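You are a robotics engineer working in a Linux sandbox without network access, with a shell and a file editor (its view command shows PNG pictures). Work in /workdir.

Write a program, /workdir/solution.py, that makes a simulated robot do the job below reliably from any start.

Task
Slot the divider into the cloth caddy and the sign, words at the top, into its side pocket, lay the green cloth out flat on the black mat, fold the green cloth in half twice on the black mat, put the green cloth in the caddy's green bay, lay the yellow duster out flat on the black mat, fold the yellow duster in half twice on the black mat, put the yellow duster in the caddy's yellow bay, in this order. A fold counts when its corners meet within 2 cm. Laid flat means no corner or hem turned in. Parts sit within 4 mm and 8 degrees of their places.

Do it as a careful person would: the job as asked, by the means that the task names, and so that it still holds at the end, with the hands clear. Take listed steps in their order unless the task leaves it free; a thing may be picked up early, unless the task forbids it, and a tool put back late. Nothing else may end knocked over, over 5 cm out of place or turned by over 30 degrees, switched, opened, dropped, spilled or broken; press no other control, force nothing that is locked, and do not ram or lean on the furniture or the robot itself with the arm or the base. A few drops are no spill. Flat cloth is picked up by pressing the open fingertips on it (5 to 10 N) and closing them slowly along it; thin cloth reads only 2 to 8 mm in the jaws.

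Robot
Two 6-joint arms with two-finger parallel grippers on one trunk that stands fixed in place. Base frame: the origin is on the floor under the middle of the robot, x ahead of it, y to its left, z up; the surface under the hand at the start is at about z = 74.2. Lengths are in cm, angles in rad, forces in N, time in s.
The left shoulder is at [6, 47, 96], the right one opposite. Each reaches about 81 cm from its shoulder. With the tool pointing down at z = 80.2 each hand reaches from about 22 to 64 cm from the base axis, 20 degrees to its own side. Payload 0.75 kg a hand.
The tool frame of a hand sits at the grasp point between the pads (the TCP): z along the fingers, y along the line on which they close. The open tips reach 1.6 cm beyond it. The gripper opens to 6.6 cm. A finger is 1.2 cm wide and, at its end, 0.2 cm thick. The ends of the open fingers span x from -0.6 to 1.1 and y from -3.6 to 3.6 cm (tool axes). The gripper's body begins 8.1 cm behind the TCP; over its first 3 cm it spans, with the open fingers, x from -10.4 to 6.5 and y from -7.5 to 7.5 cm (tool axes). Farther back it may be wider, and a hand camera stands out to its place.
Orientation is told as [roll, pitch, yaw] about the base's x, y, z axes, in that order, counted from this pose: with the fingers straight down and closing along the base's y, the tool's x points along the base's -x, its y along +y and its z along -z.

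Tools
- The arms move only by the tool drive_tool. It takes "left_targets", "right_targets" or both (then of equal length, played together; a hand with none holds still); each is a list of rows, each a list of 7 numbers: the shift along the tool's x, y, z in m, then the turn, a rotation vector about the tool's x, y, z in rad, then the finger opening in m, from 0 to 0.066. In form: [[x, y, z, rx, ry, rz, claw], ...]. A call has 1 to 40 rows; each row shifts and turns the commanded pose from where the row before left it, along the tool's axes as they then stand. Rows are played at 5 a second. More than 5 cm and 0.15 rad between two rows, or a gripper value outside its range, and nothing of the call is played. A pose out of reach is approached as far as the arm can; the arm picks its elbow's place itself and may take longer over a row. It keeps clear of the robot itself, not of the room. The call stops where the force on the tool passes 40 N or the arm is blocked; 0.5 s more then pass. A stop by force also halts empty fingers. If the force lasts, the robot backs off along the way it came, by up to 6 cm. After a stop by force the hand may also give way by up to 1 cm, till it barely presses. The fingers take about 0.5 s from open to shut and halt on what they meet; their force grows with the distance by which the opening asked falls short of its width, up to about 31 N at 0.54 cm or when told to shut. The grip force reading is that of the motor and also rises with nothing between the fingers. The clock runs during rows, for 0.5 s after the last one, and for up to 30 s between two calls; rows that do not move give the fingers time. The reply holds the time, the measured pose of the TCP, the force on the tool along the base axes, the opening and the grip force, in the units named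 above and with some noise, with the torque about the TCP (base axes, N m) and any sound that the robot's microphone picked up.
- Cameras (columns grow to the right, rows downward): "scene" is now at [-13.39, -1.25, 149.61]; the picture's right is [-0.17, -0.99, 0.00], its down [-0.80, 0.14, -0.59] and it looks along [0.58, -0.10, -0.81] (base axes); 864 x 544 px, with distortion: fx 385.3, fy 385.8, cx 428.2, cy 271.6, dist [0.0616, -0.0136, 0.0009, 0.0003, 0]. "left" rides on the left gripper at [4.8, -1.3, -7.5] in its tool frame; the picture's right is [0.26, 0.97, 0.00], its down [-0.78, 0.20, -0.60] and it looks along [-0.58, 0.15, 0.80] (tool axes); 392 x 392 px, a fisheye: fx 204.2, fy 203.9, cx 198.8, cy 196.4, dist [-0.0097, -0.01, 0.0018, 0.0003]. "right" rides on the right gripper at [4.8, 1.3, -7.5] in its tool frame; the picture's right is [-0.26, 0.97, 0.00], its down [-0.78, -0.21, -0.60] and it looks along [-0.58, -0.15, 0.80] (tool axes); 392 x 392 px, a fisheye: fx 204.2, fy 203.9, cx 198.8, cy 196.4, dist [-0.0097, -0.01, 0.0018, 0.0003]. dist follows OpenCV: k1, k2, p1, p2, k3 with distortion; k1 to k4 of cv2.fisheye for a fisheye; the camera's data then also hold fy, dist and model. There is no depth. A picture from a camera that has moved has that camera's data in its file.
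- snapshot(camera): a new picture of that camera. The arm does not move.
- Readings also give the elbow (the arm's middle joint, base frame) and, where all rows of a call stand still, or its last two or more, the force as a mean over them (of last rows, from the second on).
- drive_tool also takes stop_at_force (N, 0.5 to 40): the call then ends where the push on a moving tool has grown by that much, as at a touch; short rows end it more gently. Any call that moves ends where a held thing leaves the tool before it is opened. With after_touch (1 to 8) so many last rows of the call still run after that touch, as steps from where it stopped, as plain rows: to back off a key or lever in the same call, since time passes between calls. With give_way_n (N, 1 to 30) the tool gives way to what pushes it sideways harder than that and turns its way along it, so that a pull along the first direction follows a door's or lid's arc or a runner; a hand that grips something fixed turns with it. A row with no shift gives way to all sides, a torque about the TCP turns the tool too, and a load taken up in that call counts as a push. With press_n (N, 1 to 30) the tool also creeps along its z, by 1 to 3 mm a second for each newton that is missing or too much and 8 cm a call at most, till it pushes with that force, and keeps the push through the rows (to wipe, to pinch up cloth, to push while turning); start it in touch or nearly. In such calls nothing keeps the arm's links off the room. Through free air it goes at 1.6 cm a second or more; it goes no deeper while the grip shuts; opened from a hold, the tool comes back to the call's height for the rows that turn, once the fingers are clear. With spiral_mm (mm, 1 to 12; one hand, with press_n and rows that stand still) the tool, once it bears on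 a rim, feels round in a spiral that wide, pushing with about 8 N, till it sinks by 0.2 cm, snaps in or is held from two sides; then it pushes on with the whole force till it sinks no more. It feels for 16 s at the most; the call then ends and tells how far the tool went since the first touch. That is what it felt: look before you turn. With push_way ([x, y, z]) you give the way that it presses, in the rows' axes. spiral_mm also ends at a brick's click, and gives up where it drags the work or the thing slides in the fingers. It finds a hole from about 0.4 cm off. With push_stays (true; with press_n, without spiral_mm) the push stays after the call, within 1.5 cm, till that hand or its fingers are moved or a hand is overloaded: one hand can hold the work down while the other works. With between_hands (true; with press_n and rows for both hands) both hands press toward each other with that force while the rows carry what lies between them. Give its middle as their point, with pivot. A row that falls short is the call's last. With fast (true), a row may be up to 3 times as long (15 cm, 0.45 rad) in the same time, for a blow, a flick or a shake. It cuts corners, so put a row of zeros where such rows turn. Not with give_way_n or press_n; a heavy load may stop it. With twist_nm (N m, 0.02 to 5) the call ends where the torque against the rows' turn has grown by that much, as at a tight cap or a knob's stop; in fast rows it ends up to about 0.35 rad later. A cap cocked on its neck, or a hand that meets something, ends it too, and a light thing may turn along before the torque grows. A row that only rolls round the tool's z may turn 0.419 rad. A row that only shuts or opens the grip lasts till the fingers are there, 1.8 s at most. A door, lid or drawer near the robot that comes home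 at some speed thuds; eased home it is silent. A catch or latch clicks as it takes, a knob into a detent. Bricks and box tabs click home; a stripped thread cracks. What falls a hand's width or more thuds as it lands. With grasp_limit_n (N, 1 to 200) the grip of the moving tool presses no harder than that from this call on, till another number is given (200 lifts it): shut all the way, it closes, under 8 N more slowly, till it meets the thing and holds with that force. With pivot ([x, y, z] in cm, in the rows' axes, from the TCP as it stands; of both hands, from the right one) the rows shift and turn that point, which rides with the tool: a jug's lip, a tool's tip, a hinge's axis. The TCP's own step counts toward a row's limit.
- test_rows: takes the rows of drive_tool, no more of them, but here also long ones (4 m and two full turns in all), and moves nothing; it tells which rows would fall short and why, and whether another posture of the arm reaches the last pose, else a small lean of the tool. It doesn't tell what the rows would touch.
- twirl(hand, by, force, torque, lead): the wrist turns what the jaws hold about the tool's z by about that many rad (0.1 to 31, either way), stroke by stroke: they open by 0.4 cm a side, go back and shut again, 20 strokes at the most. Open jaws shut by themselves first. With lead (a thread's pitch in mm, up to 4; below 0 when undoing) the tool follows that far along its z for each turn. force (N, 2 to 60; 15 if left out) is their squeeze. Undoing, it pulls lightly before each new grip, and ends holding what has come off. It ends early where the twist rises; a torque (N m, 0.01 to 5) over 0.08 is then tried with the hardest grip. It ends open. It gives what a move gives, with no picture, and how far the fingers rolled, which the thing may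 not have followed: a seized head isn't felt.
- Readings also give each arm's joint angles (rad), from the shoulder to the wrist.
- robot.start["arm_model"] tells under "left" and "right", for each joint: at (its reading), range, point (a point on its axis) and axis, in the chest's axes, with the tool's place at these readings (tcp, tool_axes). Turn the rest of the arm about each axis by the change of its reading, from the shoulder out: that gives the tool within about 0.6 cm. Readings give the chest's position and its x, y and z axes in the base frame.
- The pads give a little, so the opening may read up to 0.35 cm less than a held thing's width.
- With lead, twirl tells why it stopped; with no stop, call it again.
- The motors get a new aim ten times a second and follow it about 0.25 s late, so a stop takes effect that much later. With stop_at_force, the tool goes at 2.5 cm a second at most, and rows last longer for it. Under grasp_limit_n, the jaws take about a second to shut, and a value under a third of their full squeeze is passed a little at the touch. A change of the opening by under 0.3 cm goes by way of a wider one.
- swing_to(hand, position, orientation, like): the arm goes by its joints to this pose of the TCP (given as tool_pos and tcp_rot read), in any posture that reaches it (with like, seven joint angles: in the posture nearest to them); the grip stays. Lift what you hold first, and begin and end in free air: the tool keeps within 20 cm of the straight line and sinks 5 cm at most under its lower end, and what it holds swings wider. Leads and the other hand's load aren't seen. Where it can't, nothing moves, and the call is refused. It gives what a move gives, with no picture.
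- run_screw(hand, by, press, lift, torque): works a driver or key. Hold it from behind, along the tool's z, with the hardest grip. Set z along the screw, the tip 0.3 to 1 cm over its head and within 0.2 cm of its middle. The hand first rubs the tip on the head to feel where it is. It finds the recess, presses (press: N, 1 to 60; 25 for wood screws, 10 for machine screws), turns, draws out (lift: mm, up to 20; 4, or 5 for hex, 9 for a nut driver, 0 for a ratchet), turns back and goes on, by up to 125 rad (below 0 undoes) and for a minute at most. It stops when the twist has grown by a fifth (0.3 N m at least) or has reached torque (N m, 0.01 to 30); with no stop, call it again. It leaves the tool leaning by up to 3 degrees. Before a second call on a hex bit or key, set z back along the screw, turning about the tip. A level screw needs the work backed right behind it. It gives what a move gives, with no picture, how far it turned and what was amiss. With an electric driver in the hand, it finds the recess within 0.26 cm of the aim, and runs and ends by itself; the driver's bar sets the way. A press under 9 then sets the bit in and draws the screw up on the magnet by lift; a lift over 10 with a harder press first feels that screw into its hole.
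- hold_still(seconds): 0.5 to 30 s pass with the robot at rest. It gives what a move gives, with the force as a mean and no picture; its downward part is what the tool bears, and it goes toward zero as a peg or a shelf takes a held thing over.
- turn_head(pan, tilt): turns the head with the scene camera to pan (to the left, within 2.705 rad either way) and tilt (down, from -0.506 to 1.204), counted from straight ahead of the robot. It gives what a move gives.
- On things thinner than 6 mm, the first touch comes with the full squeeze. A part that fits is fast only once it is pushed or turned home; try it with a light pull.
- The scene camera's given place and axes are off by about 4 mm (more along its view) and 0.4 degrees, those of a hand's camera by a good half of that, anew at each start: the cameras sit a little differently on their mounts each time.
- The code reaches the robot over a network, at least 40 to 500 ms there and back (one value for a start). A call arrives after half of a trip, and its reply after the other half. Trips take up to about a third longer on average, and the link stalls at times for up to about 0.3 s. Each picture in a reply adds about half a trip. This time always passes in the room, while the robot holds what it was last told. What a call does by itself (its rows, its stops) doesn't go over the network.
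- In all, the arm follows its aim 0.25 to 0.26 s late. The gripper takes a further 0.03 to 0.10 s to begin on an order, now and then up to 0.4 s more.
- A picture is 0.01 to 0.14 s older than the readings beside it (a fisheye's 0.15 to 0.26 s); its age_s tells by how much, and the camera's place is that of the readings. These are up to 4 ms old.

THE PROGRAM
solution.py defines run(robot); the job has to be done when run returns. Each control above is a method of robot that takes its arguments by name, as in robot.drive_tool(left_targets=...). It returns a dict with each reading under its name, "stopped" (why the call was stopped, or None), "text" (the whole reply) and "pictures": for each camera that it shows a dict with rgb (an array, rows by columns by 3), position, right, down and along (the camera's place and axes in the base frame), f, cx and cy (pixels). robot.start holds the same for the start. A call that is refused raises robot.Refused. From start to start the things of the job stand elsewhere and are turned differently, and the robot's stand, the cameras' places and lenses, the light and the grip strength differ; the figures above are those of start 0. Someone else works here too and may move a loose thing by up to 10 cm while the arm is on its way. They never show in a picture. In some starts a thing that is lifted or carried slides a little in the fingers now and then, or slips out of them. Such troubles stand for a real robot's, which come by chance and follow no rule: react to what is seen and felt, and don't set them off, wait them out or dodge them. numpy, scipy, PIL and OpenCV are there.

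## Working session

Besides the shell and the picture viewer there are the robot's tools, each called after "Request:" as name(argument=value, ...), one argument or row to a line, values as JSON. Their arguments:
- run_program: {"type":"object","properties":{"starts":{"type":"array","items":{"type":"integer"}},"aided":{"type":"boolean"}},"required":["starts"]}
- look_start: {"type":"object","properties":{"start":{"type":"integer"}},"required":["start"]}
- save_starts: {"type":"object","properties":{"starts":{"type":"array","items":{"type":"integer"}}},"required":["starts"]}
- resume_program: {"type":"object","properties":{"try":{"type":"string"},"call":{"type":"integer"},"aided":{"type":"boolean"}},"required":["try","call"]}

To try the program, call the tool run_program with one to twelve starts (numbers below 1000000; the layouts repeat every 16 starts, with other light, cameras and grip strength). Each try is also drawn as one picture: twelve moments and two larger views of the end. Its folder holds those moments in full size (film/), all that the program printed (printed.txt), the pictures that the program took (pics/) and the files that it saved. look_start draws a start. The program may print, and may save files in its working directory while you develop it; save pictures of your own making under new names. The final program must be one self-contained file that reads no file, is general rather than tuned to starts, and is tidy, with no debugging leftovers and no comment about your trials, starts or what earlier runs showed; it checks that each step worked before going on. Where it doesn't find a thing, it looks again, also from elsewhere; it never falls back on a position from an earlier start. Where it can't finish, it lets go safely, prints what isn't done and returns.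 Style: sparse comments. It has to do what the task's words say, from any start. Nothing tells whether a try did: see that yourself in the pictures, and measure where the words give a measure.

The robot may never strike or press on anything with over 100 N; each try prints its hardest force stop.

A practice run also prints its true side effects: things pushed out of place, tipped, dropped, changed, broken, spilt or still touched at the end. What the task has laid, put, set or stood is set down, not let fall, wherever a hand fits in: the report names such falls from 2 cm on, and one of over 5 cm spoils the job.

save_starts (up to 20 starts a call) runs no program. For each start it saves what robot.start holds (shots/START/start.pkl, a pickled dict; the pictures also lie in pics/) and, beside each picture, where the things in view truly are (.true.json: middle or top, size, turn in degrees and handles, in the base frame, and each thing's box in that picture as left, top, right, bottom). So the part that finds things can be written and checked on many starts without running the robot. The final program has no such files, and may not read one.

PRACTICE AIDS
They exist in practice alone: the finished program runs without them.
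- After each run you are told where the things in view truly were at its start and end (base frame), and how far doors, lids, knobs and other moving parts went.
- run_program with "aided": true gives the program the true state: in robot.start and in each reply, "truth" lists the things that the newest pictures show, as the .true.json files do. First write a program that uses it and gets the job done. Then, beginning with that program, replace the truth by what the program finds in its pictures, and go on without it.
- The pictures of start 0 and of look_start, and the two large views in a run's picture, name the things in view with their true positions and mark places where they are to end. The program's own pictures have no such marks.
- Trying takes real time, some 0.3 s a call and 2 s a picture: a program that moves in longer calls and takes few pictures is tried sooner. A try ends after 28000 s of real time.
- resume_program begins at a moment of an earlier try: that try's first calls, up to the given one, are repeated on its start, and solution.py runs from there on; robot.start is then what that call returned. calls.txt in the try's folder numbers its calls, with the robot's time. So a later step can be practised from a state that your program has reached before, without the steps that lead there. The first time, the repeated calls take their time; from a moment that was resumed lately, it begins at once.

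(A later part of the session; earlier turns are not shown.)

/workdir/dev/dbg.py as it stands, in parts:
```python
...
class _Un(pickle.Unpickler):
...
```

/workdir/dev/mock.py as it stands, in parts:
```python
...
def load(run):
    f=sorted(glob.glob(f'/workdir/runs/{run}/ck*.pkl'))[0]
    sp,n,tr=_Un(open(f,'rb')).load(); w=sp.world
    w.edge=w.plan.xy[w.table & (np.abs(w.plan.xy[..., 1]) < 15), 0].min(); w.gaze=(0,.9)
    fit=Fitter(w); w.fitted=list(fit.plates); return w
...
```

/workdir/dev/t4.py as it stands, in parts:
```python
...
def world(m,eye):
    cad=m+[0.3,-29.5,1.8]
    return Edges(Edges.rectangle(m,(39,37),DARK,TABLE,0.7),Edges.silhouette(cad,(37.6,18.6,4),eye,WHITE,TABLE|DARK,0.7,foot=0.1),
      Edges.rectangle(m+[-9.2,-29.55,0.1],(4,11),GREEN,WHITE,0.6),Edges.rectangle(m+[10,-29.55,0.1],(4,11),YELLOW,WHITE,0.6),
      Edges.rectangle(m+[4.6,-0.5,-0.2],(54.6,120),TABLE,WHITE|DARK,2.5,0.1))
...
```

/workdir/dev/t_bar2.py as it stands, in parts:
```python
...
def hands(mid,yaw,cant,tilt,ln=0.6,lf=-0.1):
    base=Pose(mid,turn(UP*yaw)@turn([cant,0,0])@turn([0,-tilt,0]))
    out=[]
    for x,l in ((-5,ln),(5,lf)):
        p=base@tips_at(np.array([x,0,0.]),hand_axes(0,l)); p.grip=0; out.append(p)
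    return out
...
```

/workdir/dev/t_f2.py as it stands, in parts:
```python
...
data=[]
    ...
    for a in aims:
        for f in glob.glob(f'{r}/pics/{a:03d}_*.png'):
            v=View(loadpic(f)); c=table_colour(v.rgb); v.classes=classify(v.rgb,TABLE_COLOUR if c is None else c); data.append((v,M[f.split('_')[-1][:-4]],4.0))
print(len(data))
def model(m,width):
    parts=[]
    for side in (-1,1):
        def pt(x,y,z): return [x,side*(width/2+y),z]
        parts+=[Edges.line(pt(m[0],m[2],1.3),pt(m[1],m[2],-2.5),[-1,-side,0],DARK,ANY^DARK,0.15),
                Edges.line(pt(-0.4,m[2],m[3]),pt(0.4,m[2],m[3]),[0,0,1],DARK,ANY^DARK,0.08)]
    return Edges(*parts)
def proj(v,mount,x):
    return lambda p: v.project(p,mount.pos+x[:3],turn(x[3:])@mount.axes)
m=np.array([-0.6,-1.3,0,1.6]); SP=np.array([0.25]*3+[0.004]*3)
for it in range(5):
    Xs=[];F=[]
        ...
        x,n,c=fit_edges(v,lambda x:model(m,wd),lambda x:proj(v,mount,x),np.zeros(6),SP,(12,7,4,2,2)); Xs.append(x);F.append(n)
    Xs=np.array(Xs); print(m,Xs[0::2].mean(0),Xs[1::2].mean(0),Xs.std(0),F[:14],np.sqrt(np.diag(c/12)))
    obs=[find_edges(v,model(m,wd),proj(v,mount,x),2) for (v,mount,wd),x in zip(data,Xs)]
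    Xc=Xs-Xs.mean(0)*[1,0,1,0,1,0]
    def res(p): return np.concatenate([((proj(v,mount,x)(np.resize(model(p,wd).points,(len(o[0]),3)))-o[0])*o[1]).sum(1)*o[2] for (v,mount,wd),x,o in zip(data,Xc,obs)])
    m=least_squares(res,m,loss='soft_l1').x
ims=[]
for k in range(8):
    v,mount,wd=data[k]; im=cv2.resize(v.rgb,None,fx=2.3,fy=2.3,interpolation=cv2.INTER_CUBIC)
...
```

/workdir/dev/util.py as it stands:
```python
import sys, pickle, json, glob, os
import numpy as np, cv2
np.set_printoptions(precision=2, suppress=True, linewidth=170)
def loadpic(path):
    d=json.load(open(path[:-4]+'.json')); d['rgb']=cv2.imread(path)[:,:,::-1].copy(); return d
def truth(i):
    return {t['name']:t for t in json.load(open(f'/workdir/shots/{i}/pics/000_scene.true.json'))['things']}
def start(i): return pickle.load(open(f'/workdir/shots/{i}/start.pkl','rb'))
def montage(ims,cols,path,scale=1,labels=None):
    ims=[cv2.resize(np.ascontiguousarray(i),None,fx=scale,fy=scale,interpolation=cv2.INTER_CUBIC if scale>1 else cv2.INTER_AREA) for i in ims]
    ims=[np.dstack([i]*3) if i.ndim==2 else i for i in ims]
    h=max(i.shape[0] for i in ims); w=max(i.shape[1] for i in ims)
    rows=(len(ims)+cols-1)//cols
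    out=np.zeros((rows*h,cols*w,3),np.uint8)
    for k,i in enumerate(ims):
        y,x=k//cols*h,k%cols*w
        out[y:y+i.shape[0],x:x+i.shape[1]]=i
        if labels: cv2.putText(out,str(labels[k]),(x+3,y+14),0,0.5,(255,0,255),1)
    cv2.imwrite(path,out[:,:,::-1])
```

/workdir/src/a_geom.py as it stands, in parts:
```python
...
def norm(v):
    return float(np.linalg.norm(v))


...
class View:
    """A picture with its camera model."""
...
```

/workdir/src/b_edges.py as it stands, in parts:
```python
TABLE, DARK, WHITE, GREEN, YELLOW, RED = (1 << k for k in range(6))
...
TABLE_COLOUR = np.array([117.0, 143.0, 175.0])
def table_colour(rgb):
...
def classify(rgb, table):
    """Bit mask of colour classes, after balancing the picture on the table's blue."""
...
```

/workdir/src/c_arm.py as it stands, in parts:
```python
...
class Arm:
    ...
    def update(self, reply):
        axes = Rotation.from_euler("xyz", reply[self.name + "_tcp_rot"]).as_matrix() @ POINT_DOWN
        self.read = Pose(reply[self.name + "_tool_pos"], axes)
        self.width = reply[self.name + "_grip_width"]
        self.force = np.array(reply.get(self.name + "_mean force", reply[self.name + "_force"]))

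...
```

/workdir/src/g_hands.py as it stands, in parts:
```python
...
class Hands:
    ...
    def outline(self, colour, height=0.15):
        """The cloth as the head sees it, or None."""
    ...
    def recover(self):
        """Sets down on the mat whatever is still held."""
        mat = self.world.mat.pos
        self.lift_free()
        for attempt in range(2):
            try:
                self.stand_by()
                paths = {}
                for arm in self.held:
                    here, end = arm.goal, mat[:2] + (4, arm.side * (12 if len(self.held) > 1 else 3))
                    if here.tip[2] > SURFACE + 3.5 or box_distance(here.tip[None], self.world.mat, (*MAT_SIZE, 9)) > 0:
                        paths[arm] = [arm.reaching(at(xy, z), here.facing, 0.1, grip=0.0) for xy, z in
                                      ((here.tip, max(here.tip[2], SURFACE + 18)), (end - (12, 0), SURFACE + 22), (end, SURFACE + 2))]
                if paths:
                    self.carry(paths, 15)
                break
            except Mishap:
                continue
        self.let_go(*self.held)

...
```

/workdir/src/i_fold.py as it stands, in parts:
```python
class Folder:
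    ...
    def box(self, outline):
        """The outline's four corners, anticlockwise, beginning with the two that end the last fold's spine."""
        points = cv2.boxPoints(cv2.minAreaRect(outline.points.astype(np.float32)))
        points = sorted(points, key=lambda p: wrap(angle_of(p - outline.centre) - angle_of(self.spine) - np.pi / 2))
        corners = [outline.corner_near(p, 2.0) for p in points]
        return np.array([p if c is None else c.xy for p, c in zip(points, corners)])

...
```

View /workdir/v/a.png

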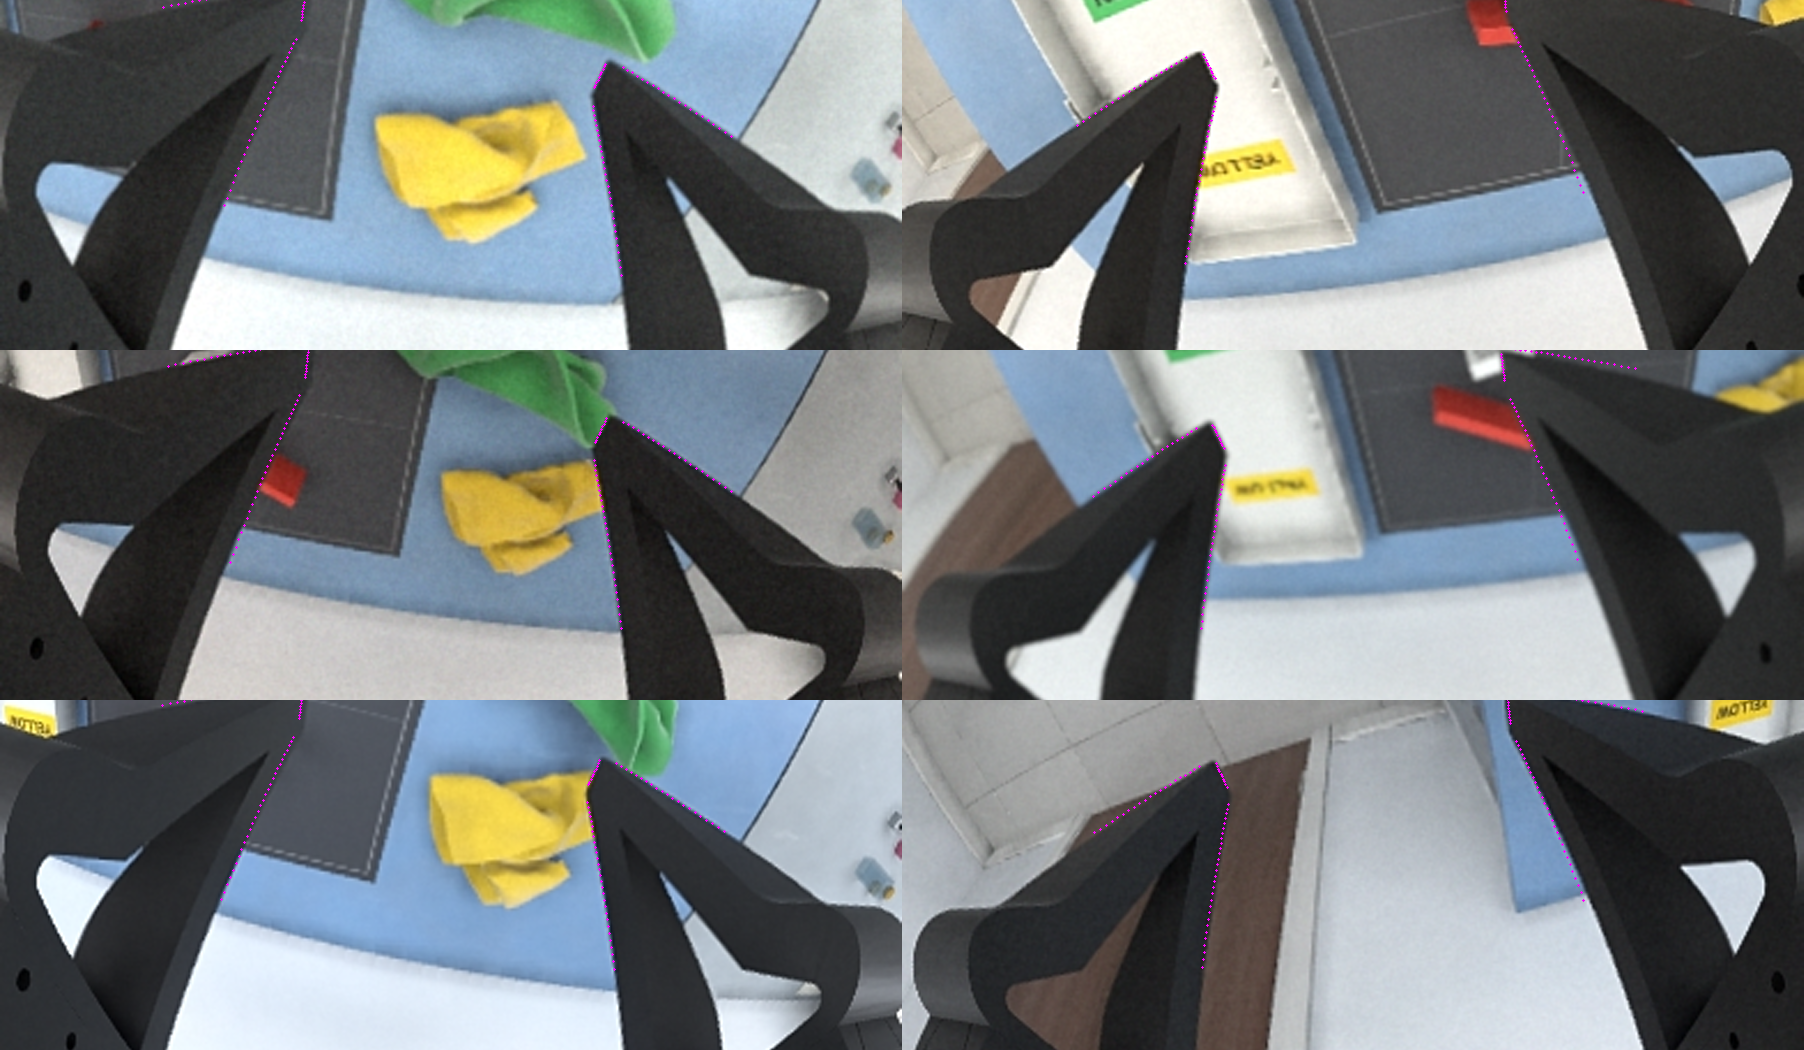

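```bash
cd /workdir; python - <<'E'
s=open('dev/t_f2.py').read()
s=s.replace("""        for f in glob.glob(f'{r}/pics/{a:03d}_*.png'):
""","""        calls=[int(l.split()[0]) for l in open(r+'/calls.txt') if 'snapshot' in l]; pics=[p for p in sorted(glob.glob(r+'/pics/*.png')) if '/000_' not in p]
        if len(calls)!=len(pics): print('skip',r,len(calls),len(pics)); continue
        for f in [pics[calls.index(a)]]:
""")
open('dev/t_f2.py','w').write(s)
E
time python dev/t_f2.py
```

```text
28
[-0.6 -1.3  0.   1.6] [-0.04 -0.07  0.    0.   -0.    0.  ] [-0.01  0.02  0.01  0.    0.   -0.  ] [0.05 0.08 0.01 0.   0.   0.  ] [13, 12, 14, 25, 25, 33, 25, 25, 45, 25, 28, 25, 25, 14] [0.07 0.03 0.07 0.   0.   0.  ]
[-0.64 -1.21  0.01  2.06] [-0.04 -0.06  0.01  0.   -0.    0.  ] [-0.03  0.02 -0.   -0.   -0.   -0.  ] [0.05 0.1  0.02 0.   0.   0.  ] [16, 11, 15, 25, 35, 34, 35, 25, 38, 25, 36, 25, 35, 16] [0.04 0.03 0.06 0.   0.   0.  ]
[-0.58 -1.16  0.    2.13] [-0.03 -0.08  0.02  0.   -0.    0.  ] [-0.04  0.02 -0.01 -0.   -0.   -0.  ] [0.06 0.12 0.03 0.   0.   0.  ] [16, 12, 14, 25, 35, 45, 35, 26, 37, 35, 29, 35, 35, 16] [0.04 0.03 0.06 0.   0.   0.  ]
[-0.54 -1.12  0.    2.16] [-0.03 -0.09  0.01  0.   -0.    0.  ] [-0.02  0.01 -0.01 -0.   -0.   -0.  ] [0.06 0.11 0.03 0.   0.   0.  ] [14, 12, 14, 26, 35, 46, 35, 35, 41, 35, 30, 35, 25, 15] [0.04 0.03 0.06 0.   0.   0.  ]
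[-0.5  -1.09 -0.    2.17] [-0.04 -0.09  0.01  0.   -0.    0.  ] [-0.01  0.   -0.    0.   -0.   -0.  ] [0.06 0.11 0.02 0.   0.   0.  ] [15, 12, 12, 26, 35, 47, 35, 35, 40, 35, 32, 35, 25, 17] [0.04 0.03 0.06 0.   0.   0.  ]
real	0m2.435s
user	0m2.459s
sys	0m0.112s
```

View /workdir/v/a.png

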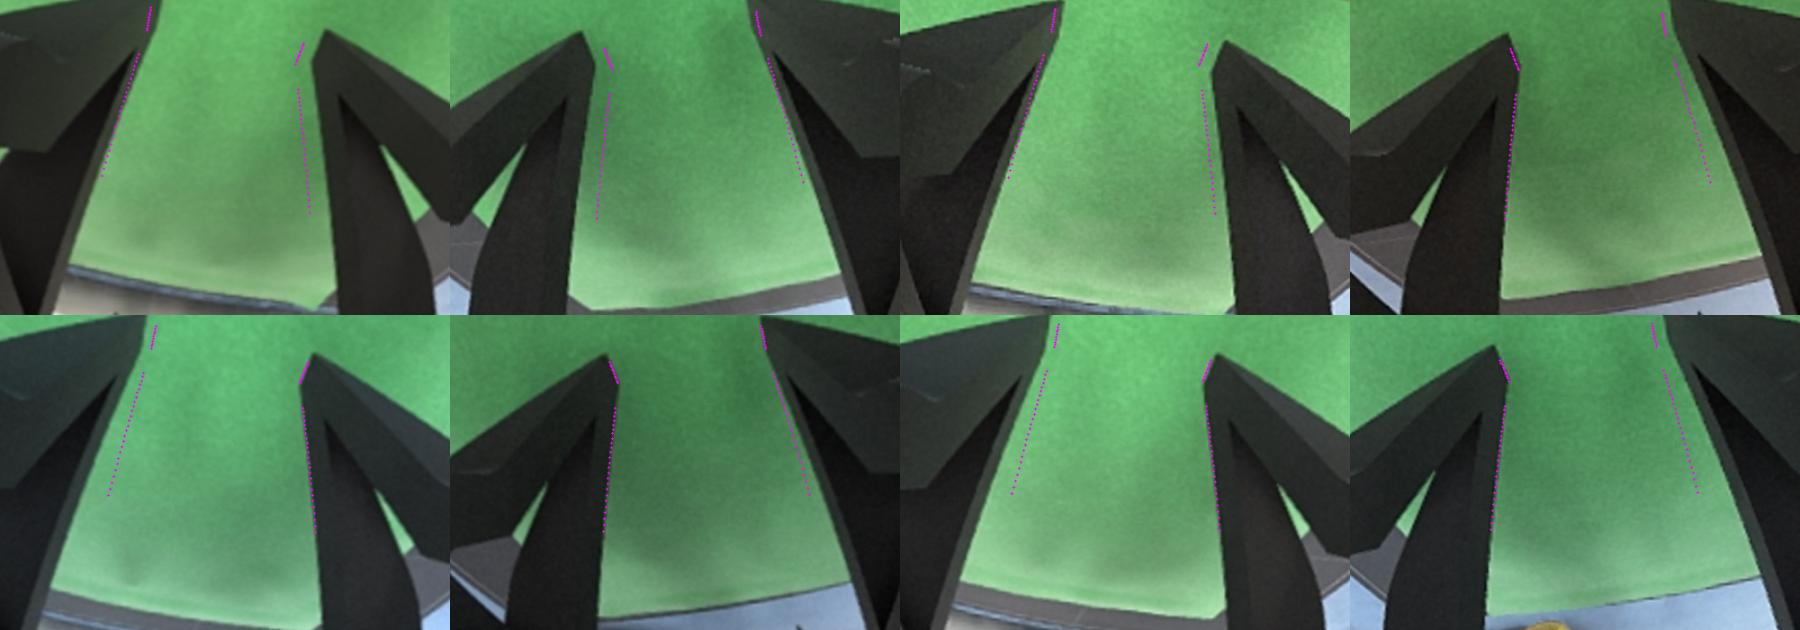

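```bash
cd /workdir; python - <<'E'
s=open('dev/t_f2.py').read()
s=s.replace("c=table_colour(v.rgb); v.classes=classify(v.rgb,TABLE_COLOUR if c is None else c);","v.classes=np.where(v.rgb.max(-1)<85,DARK,WHITE).astype(np.uint8);")
s=s.replace("m=np.array([-0.6,-1.3,0,1.6]); SP=np.array([0.25]*3+[0.004]*3)","m=np.array([-0.6,-1.3,0.1,1.6]); SP=np.array([0.25]*3+[0.004]*3)*4")
s=s.replace("np.sqrt(np.diag(c/12))","np.sqrt(np.diag(c/16))")
open('dev/t_f2.py','w').write(s)
E
time python dev/t_f2.py
```

```text
28
[-0.6 -1.3  0.1  1.6] [-0.24 -0.09 -0.3  -0.   -0.    0.  ] [-0.37 -0.09 -0.33  0.   -0.   -0.  ] [0.15 0.15 0.15 0.   0.   0.  ] [46, 46, 46, 57, 53, 46, 54, 45, 45, 52, 46, 55, 47, 44] [0.04 0.04 0.07 0.   0.   0.  ]
[-0.4  -0.98  0.1   1.96] [ 0.06 -0.06  0.04  0.   -0.   -0.  ] [-0.09 -0.12  0.05 -0.   -0.    0.  ] [0.16 0.15 0.17 0.   0.   0.  ] [48, 47, 47, 49, 53, 49, 56, 46, 46, 47, 49, 47, 47, 46] [0.04 0.04 0.07 0.   0.   0.  ]
[-0.4  -0.95  0.11  1.99] [ 0.09 -0.06  0.03  0.   -0.   -0.  ] [-0.06 -0.13  0.04 -0.   -0.    0.  ] [0.16 0.15 0.18 0.   0.   0.  ] [48, 48, 49, 50, 52, 50, 52, 46, 46, 46, 49, 48, 48, 47] [0.04 0.04 0.07 0.   0.   0.  ]
[-0.42 -0.96  0.12  2.01] [ 0.09 -0.06  0.03  0.   -0.   -0.  ] [-0.05 -0.13  0.04 -0.   -0.    0.  ] [0.16 0.15 0.18 0.   0.   0.  ] [49, 48, 49, 50, 52, 50, 50, 46, 46, 45, 48, 49, 48, 47] [0.04 0.04 0.07 0.   0.   0.  ]
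[-0.43 -0.97  0.12  2.03] [ 0.1  -0.06  0.03  0.   -0.   -0.  ] [-0.05 -0.13  0.04 -0.   -0.    0.  ] [0.16 0.16 0.18 0.   0.   0.  ] [49, 47, 49, 50, 51, 50, 50, 46, 46, 46, 48, 50, 48, 47] [0.04 0.04 0.07 0.   0.   0.  ]
real	0m2.935s
user	0m2.978s
sys	0m0.056s
```

View /workdir/v/a.png

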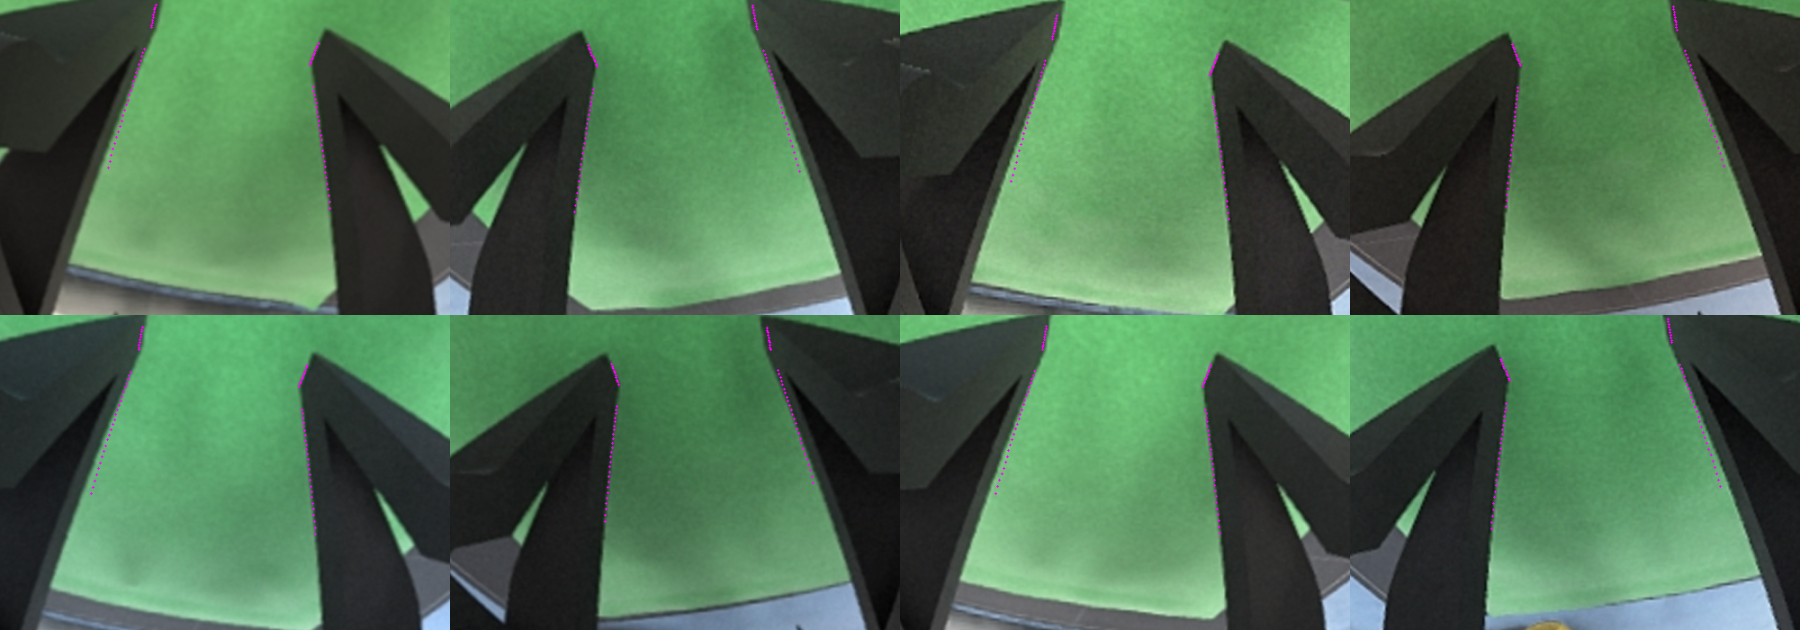

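```bash
cd /workdir; python - <<'E'
s=open('dev/t_f2.py').read()
s=s.replace("pt(m[1],m[2],-2.5)","pt(m[1],m[4],-2.5)").replace("m=np.array([-0.6,-1.3,0.1,1.6])","m=np.array([-0.6,-1.3,0.1,1.6,0.2])").replace("loss='soft_l1'","loss='soft_l1',f_scale=3").replace("o=","o=").replace("proj(v,mount,x),2)","proj(v,mount,x),6)").replace("range(5)","range(8)")
open('dev/t_f2.py','w').write(s)
E
time python dev/t_f2.py
```

```text
28
[-0.6 -1.3  0.1  1.6  0.2] [-0.13 -0.07 -0.35  0.   -0.   -0.  ] [-0.28 -0.12 -0.33 -0.   -0.    0.  ] [0.18 0.16 0.2  0.   0.   0.  ] [56, 54, 54, 67, 62, 58, 64, 54, 51, 59, 54, 58, 53, 51] [0.04 0.04 0.07 0.   0.   0.  ]
[-0.44 -1.27  0.03  1.69  0.31] [ 0.   -0.08 -0.1   0.   -0.   -0.  ] [-0.16 -0.12 -0.08 -0.   -0.    0.  ] [0.19 0.16 0.22 0.   0.   0.  ] [62, 65, 63, 68, 63, 66, 64, 63, 65, 63, 63, 65, 62, 61] [0.04 0.04 0.06 0.   0.   0.  ]
[-0.44 -1.27  0.03  1.69  0.31] [ 0.   -0.08 -0.1   0.   -0.   -0.  ] [-0.16 -0.12 -0.08 -0.   -0.    0.  ] [0.19 0.16 0.22 0.   0.   0.  ] [62, 65, 63, 68, 63, 66, 64, 63, 65, 63, 63, 65, 62, 61] [0.04 0.04 0.06 0.   0.   0.  ]
[-0.44 -1.27  0.03  1.69  0.31] [ 0.   -0.08 -0.1   0.   -0.   -0.  ] [-0.16 -0.12 -0.08 -0.   -0.    0.  ] [0.19 0.16 0.22 0.   0.   0.  ] [62, 65, 63, 68, 63, 66, 64, 63, 65, 63, 63, 65, 62, 61] [0.04 0.04 0.06 0.   0.   0.  ]
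[-0.44 -1.27  0.03  1.69  0.31] [ 0.   -0.08 -0.1   0.   -0.   -0.  ] [-0.16 -0.12 -0.08 -0.   -0.    0.  ] [0.19 0.16 0.22 0.   0.   0.  ] [62, 65, 63, 68, 63, 66, 64, 63, 65, 63, 63, 65, 62, 61] [0.04 0.04 0.06 0.   0.   0.  ]
[-0.44 -1.27  0.03  1.69  0.31] [ 0.   -0.08 -0.1   0.   -0.   -0.  ] [-0.16 -0.12 -0.08 -0.   -0.    0.  ] [0.19 0.16 0.22 0.   0.   0.  ] [62, 65, 63, 68, 63, 66, 64, 63, 65, 63, 63, 65, 62, 61] [0.04 0.04 0.06 0.   0.   0.  ]
[-0.44 -1.27  0.03  1.69  0.31] [ 0.   -0.08 -0.1   0.   -0.   -0.  ] [-0.16 -0.12 -0.08 -0.   -0.    0.  ] [0.19 0.16 0.22 0.   0.   0.  ] [62, 65, 63, 68, 63, 66, 64, 63, 65, 63, 63, 65, 62, 61] [0.04 0.04 0.06 0.   0.   0.  ]
[-0.44 -1.27  0.03  1.69  0.31] [ 0.   -0.08 -0.1   0.   -0.   -0.  ] [-0.16 -0.12 -0.08 -0.   -0.    0.  ] [0.19 0.16 0.22 0.   0.   0.  ] [62, 65, 63, 68, 63, 66, 64, 63, 65, 63, 63, 65, 62, 61] [0.04 0.04 0.06 0.   0.   0.  ]
real	0m4.390s
user	0m4.414s
sys	0m0.081s
```

View /workdir/v/a.png

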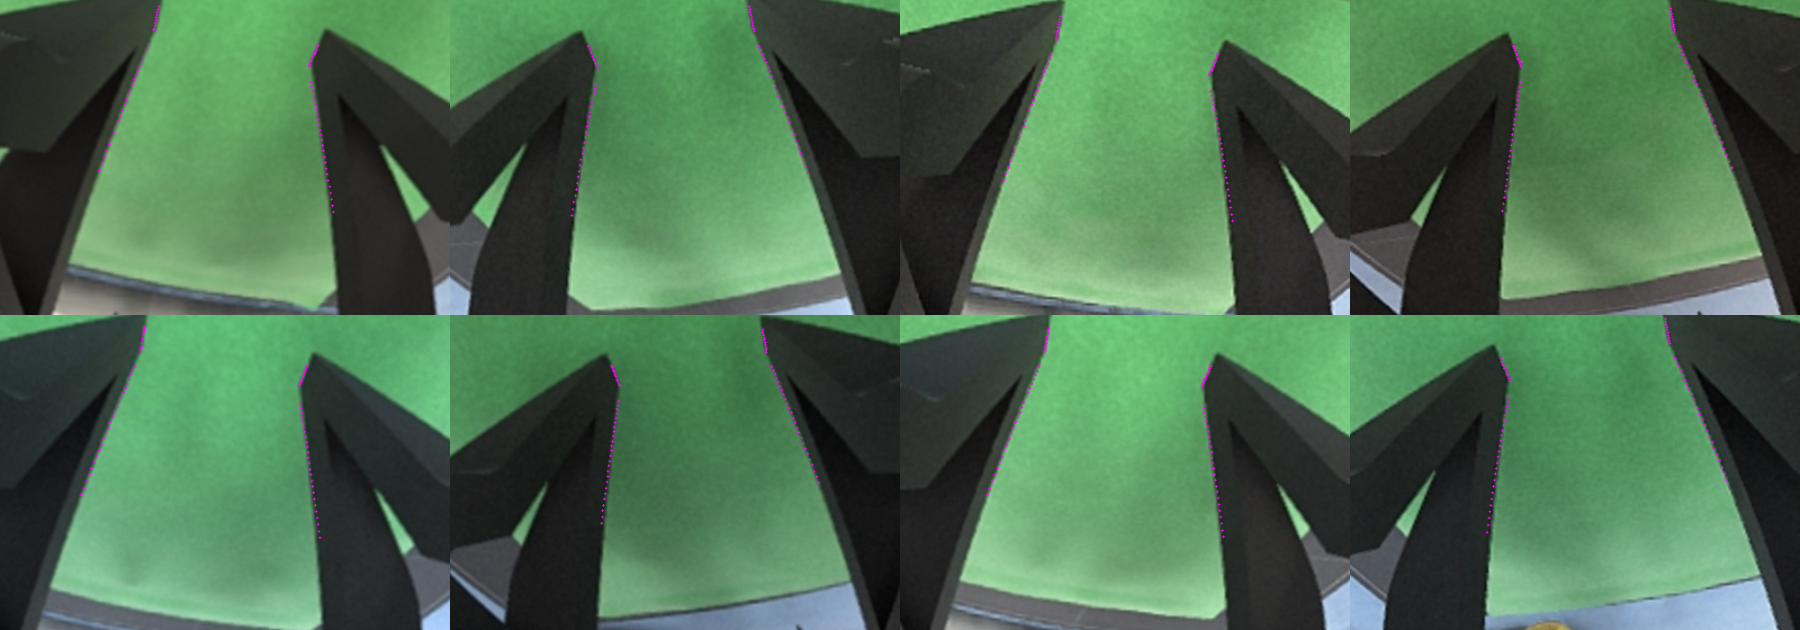

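```bash
cd /workdir; python - <<'E'
s=open('dev/t_f2.py').read()
s=s.replace("data=[]\n","data=[]; OFF=[]\n").replace("data.append((v,","OFF.append(getattr(_Un(open(sorted(glob.glob(r+'/ck*.pkl'))[0],'rb')).load()[0].world.rig,f.split('_')[-1][:-4]).offsets[9:12]); data.append((v,")
s=s.replace("range(8)","range(2)")+"\nOFF=np.array(OFF); print(np.c_[Xs[:,:3],OFF][:14]); print((Xs[:,:3]-OFF).mean(0),(Xs[:,:3]-OFF).std(0),(Xs[:,:3]-OFF)[0::2].mean(0))\n"
open('dev/t_f2.py','w').write(s)
E
python dev/t_f2.py
```

```text
28
[-0.6 -1.3  0.1  1.6  0.2] [-0.13 -0.07 -0.35  0.   -0.   -0.  ] [-0.28 -0.12 -0.33 -0.   -0.    0.  ] [0.18 0.16 0.2  0.   0.   0.  ] [56, 54, 54, 67, 62, 58, 64, 54, 51, 59, 54, 58, 53, 51] [0.04 0.04 0.07 0.   0.   0.  ]
[-0.44 -1.27  0.03  1.69  0.31] [ 0.   -0.08 -0.1   0.   -0.   -0.  ] [-0.16 -0.12 -0.08 -0.   -0.    0.  ] [0.19 0.16 0.22 0.   0.   0.  ] [62, 65, 63, 68, 63, 66, 64, 63, 65, 63, 63, 65, 62, 61] [0.04 0.04 0.06 0.   0.   0.  ]
[[-0.21 -0.17 -0.12 -0.16  0.08 -0.07]
 [-0.35  0.15 -0.05 -0.31  0.18 -0.08]
 [ 0.03 -0.26 -0.1   0.04 -0.11 -0.05]
 [-0.06 -0.36 -0.32  0.06 -0.07 -0.22]
 [-0.1   0.11  0.11  0.01  0.23 -0.09]
 [ 0.22 -0.16 -0.65  0.26  0.   -0.53]
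 [-0.09  0.01  0.07  0.03  0.12  0.  ]
 [-0.4  -0.22  0.08 -0.27 -0.14  0.01]
 [ 0.37 -0.3  -0.43  0.44 -0.14 -0.36]
 [-0.31 -0.19  0.11 -0.13 -0.02 -0.04]
 [ 0.19 -0.09 -0.24  0.22  0.07 -0.16]
 [-0.15 -0.23 -0.07 -0.08 -0.13  0.01]
 [-0.04  0.02  0.03  0.04  0.12 -0.05]
 [-0.26  0.26  0.22 -0.11  0.3  -0.07]]
[-0.08 -0.14  0.04] [0.06 0.06 0.12] [-0.05 -0.15  0.02]
```

```bash
cd /workdir; cat > dev/t_c.py <<'E'
exec(open('/workdir/dev/mock.py').read())
def looks(pat):
    for r in sorted(glob.glob('/workdir/runs/'+pat)):
        if not os.path.exists(r+'/rec.jsonl'): continue
        for l in open(r+'/rec.jsonl'):
            d=json.loads(l); f=r+'/h%03d_look.pkl'%d['n']
            if d['tag'] in ('flat','flat0','f1','f2') and os.path.exists(f):
                vd,c,colour=pickle.load(open(f,'rb')); v=View.__new__(View); v.__dict__.update(vd)
                fo=_Un(open(r+'/ck%d.pkl'%d['n'],'rb')).load()[0]
                yield r[14:],d,v,c,colour,fo
def outline_of(fo,v,colour,height):
    w=fo.world; w.overview=lambda:v; w.track_caddy=lambda v:None
    return fo.hands.outline(colour,height)
if __name__=='__main__':
  for r,d,v,c,colour,fo in looks('03[0-6]*'):
    if d['tag']!='f1': continue
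    o=outline_of(fo,v,colour,0.15+fo.thickness); b=fo.box(o)
    left=c[np.argsort(-c[:,1])[:2]]; right=c[np.argsort(c[:,1])[:2]]
    if max(norm(left[0]-left[1]),norm(right[0]-right[1]))>3: continue
    hem=b[2:][np.argsort(-b[2:,1])]
    print(r,d['colour'],d['box'],'L',hem[0]-left.mean(0)[:2],'R',hem[1]-right.mean(0)[:2],'mid',np.round(hem[:,1].mean()-c[:,1].mean(),2),'pairs',np.round(np.diff(left[np.argsort(left[:,2])],axis=0)[0],1),np.round(np.diff(right[np.argsort(right[:,2])],axis=0)[0],1))
E
python dev/t_c.py
```

```text
034_start50 g [14.9, 28.3] L [ 0.15 -0.08] R [-0.05 -0.12] mid -0.1 pairs [-0.7 -0.1  0.5] [-0.4  0.1  0.6]
034_start51 g [15.0, 28.8] L [-0.62 -0.04] R [ 0.18 -0.47] mid -0.26 pairs [-1.7 -0.6  1. ] [-0.6 -0.3  0.6]
034_start51 g [15.2, 28.3] L [0.01 0.23] R [ 0.23 -0.38] mid -0.07 pairs [-0.4  0.2  0.6] [-0.6  0.3  1.1]
034_start51 g [15.0, 28.5] L [-0.14 -0.06] R [-0.01 -0.11] mid -0.09 pairs [-0.2 -0.4  1.5] [-0.5  0.1  0.8]
034_start53 g [15.1, 28.7] L [0.38 0.68] R [ 0.17 -0.65] mid 0.01 pairs [-0.2  0.9  0.7] [-1.4  1.2  1.2]
034_start53 g [15.3, 28.3] L [0.37 0.49] R [ 0.27 -0.19] mid 0.15 pairs [-0.3  0.2  0.9] [-0.9  0.3  0.8]
034_start54 g [15.1, 28.2] L [-0.07  0.09] R [ 0.36 -0.22] mid -0.07 pairs [-0.4 -0.1  0.5] [-0.4  0.4  1.1]
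034_start55 g [15.4, 28.9] L [-0.09  0.35] R [ 0.13 -0.54] mid -0.1 pairs [-0.8 -0.6  0.3] [-0.3 -0.5  1. ]
034_start55 g [14.9, 28.3] L [-0.07 -0.17] R [ 0.14 -0.31] mid -0.24 pairs [-0.8 -0.3  0.5] [-0.2  0.   1.2]
034_start55 g [15.3, 28.3] L [0.25 0.31] R [ 0.21 -0.29] mid 0.01 pairs [-0.5  0.2  0.9] [-0.5  0.3  0.9]
034_start55 y [14.2, 28.3] L [-0.14  0.05] R [ 0.23 -0.47] mid -0.21 pairs [ 0.1 -0.5  0.8] [ 0.2 -0.2  0.1]
034_start55 y [14.4, 28.3] L [0.08 0.55] R [ 0.13 -0.43] mid 0.06 pairs [-0.2 -1.6  0.3] [ 0.2 -0.6  0.2]
034_start56 g [15.4, 28.3] L [-0.52 -0.21] R [ 0.12 -0.31] mid -0.26 pairs [-1.6 -0.7  0.5] [-0.3 -0.5  0.4]
034_start57 g [14.7, 28.6] L [0.08 0.03] R [ 0.29 -0.25] mid -0.11 pairs [-0.3  0.3  0.6] [-0.6  0.6  0.8]
034_start57 g [15.4, 28.4] L [0.4  0.04] R [ 0.51 -0.35] mid -0.16 pairs [-0.4  0.2  0.8] [-0.5  0.4  1.2]
034_start58 g [15.1, 28.2] L [-0.11  0.32] R [ 0.54 -0.11] mid 0.1 pairs [-0.4  0.   0.7] [-0.5  0.3  0.6]
034_start59 g [15.0, 28.8] L [0.22 0.41] R [0.3  0.01] mid 0.21 pairs [-0.6 -0.5  1.1] [-0.3  0.   1.1]
034_start60 g [15.1, 28.0] L [ 0.16 -0.16] R [ 0.27 -0.39] mid -0.27 pairs [-0.5 -0.1  0.8] [-0.3  0.1  1.3]
034_start60 y [14.2, 28.0] L [0.57 0.58] R [ 0.57 -0.9 ] mid -0.16 pairs [-0.3  1.1  0.9] [-0.5  1.8  0.4]
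034_start61 g [15.4, 27.9] L [0.16 0.13] R [-0.04 -0.07] mid 0.03 pairs [-0.5  0.   0.6] [-0.6  0.1  0.7]
034_start61 g [15.1, 28.2] L [0.26 0.09] R [-0.14 -0.13] mid -0.02 pairs [-0.3 -0.1  1.1] [-0.8  0.2  0.5]
034_start61 y [14.7, 27.9] L [0.55 0.17] R [-0.67 -0.3 ] mid -0.06 pairs [-1.3 -0.6  0.9] [-2.1 -0.3  0.3]
034_start61 y [14.2, 28.4] L [0.52 0.98] R [ 0.28 -0.45] mid 0.26 pairs [-0.9 -1.5  0.2] [ 0.2 -1.2  0.8]
036_start62 g [14.9, 28.5] L [0.32 0.23] R [-0.42 -0.  ] mid 0.12 pairs [-0.4 -0.8  0.4] [ 1.  -0.5  0.5]
036_start64 g [15.2, 28.3] L [0.09 0.16] R [ 0.14 -0.31] mid -0.08 pairs [-0.5 -0.4  0.5] [-0.3 -0.1  0.5]
036_start68 g [15.2, 28.1] L [0.15 0.18] R [ 0.21 -0.53] mid -0.17 pairs [-0.3 -0.3  0.7] [-0.2 -0.1  0.6]
```

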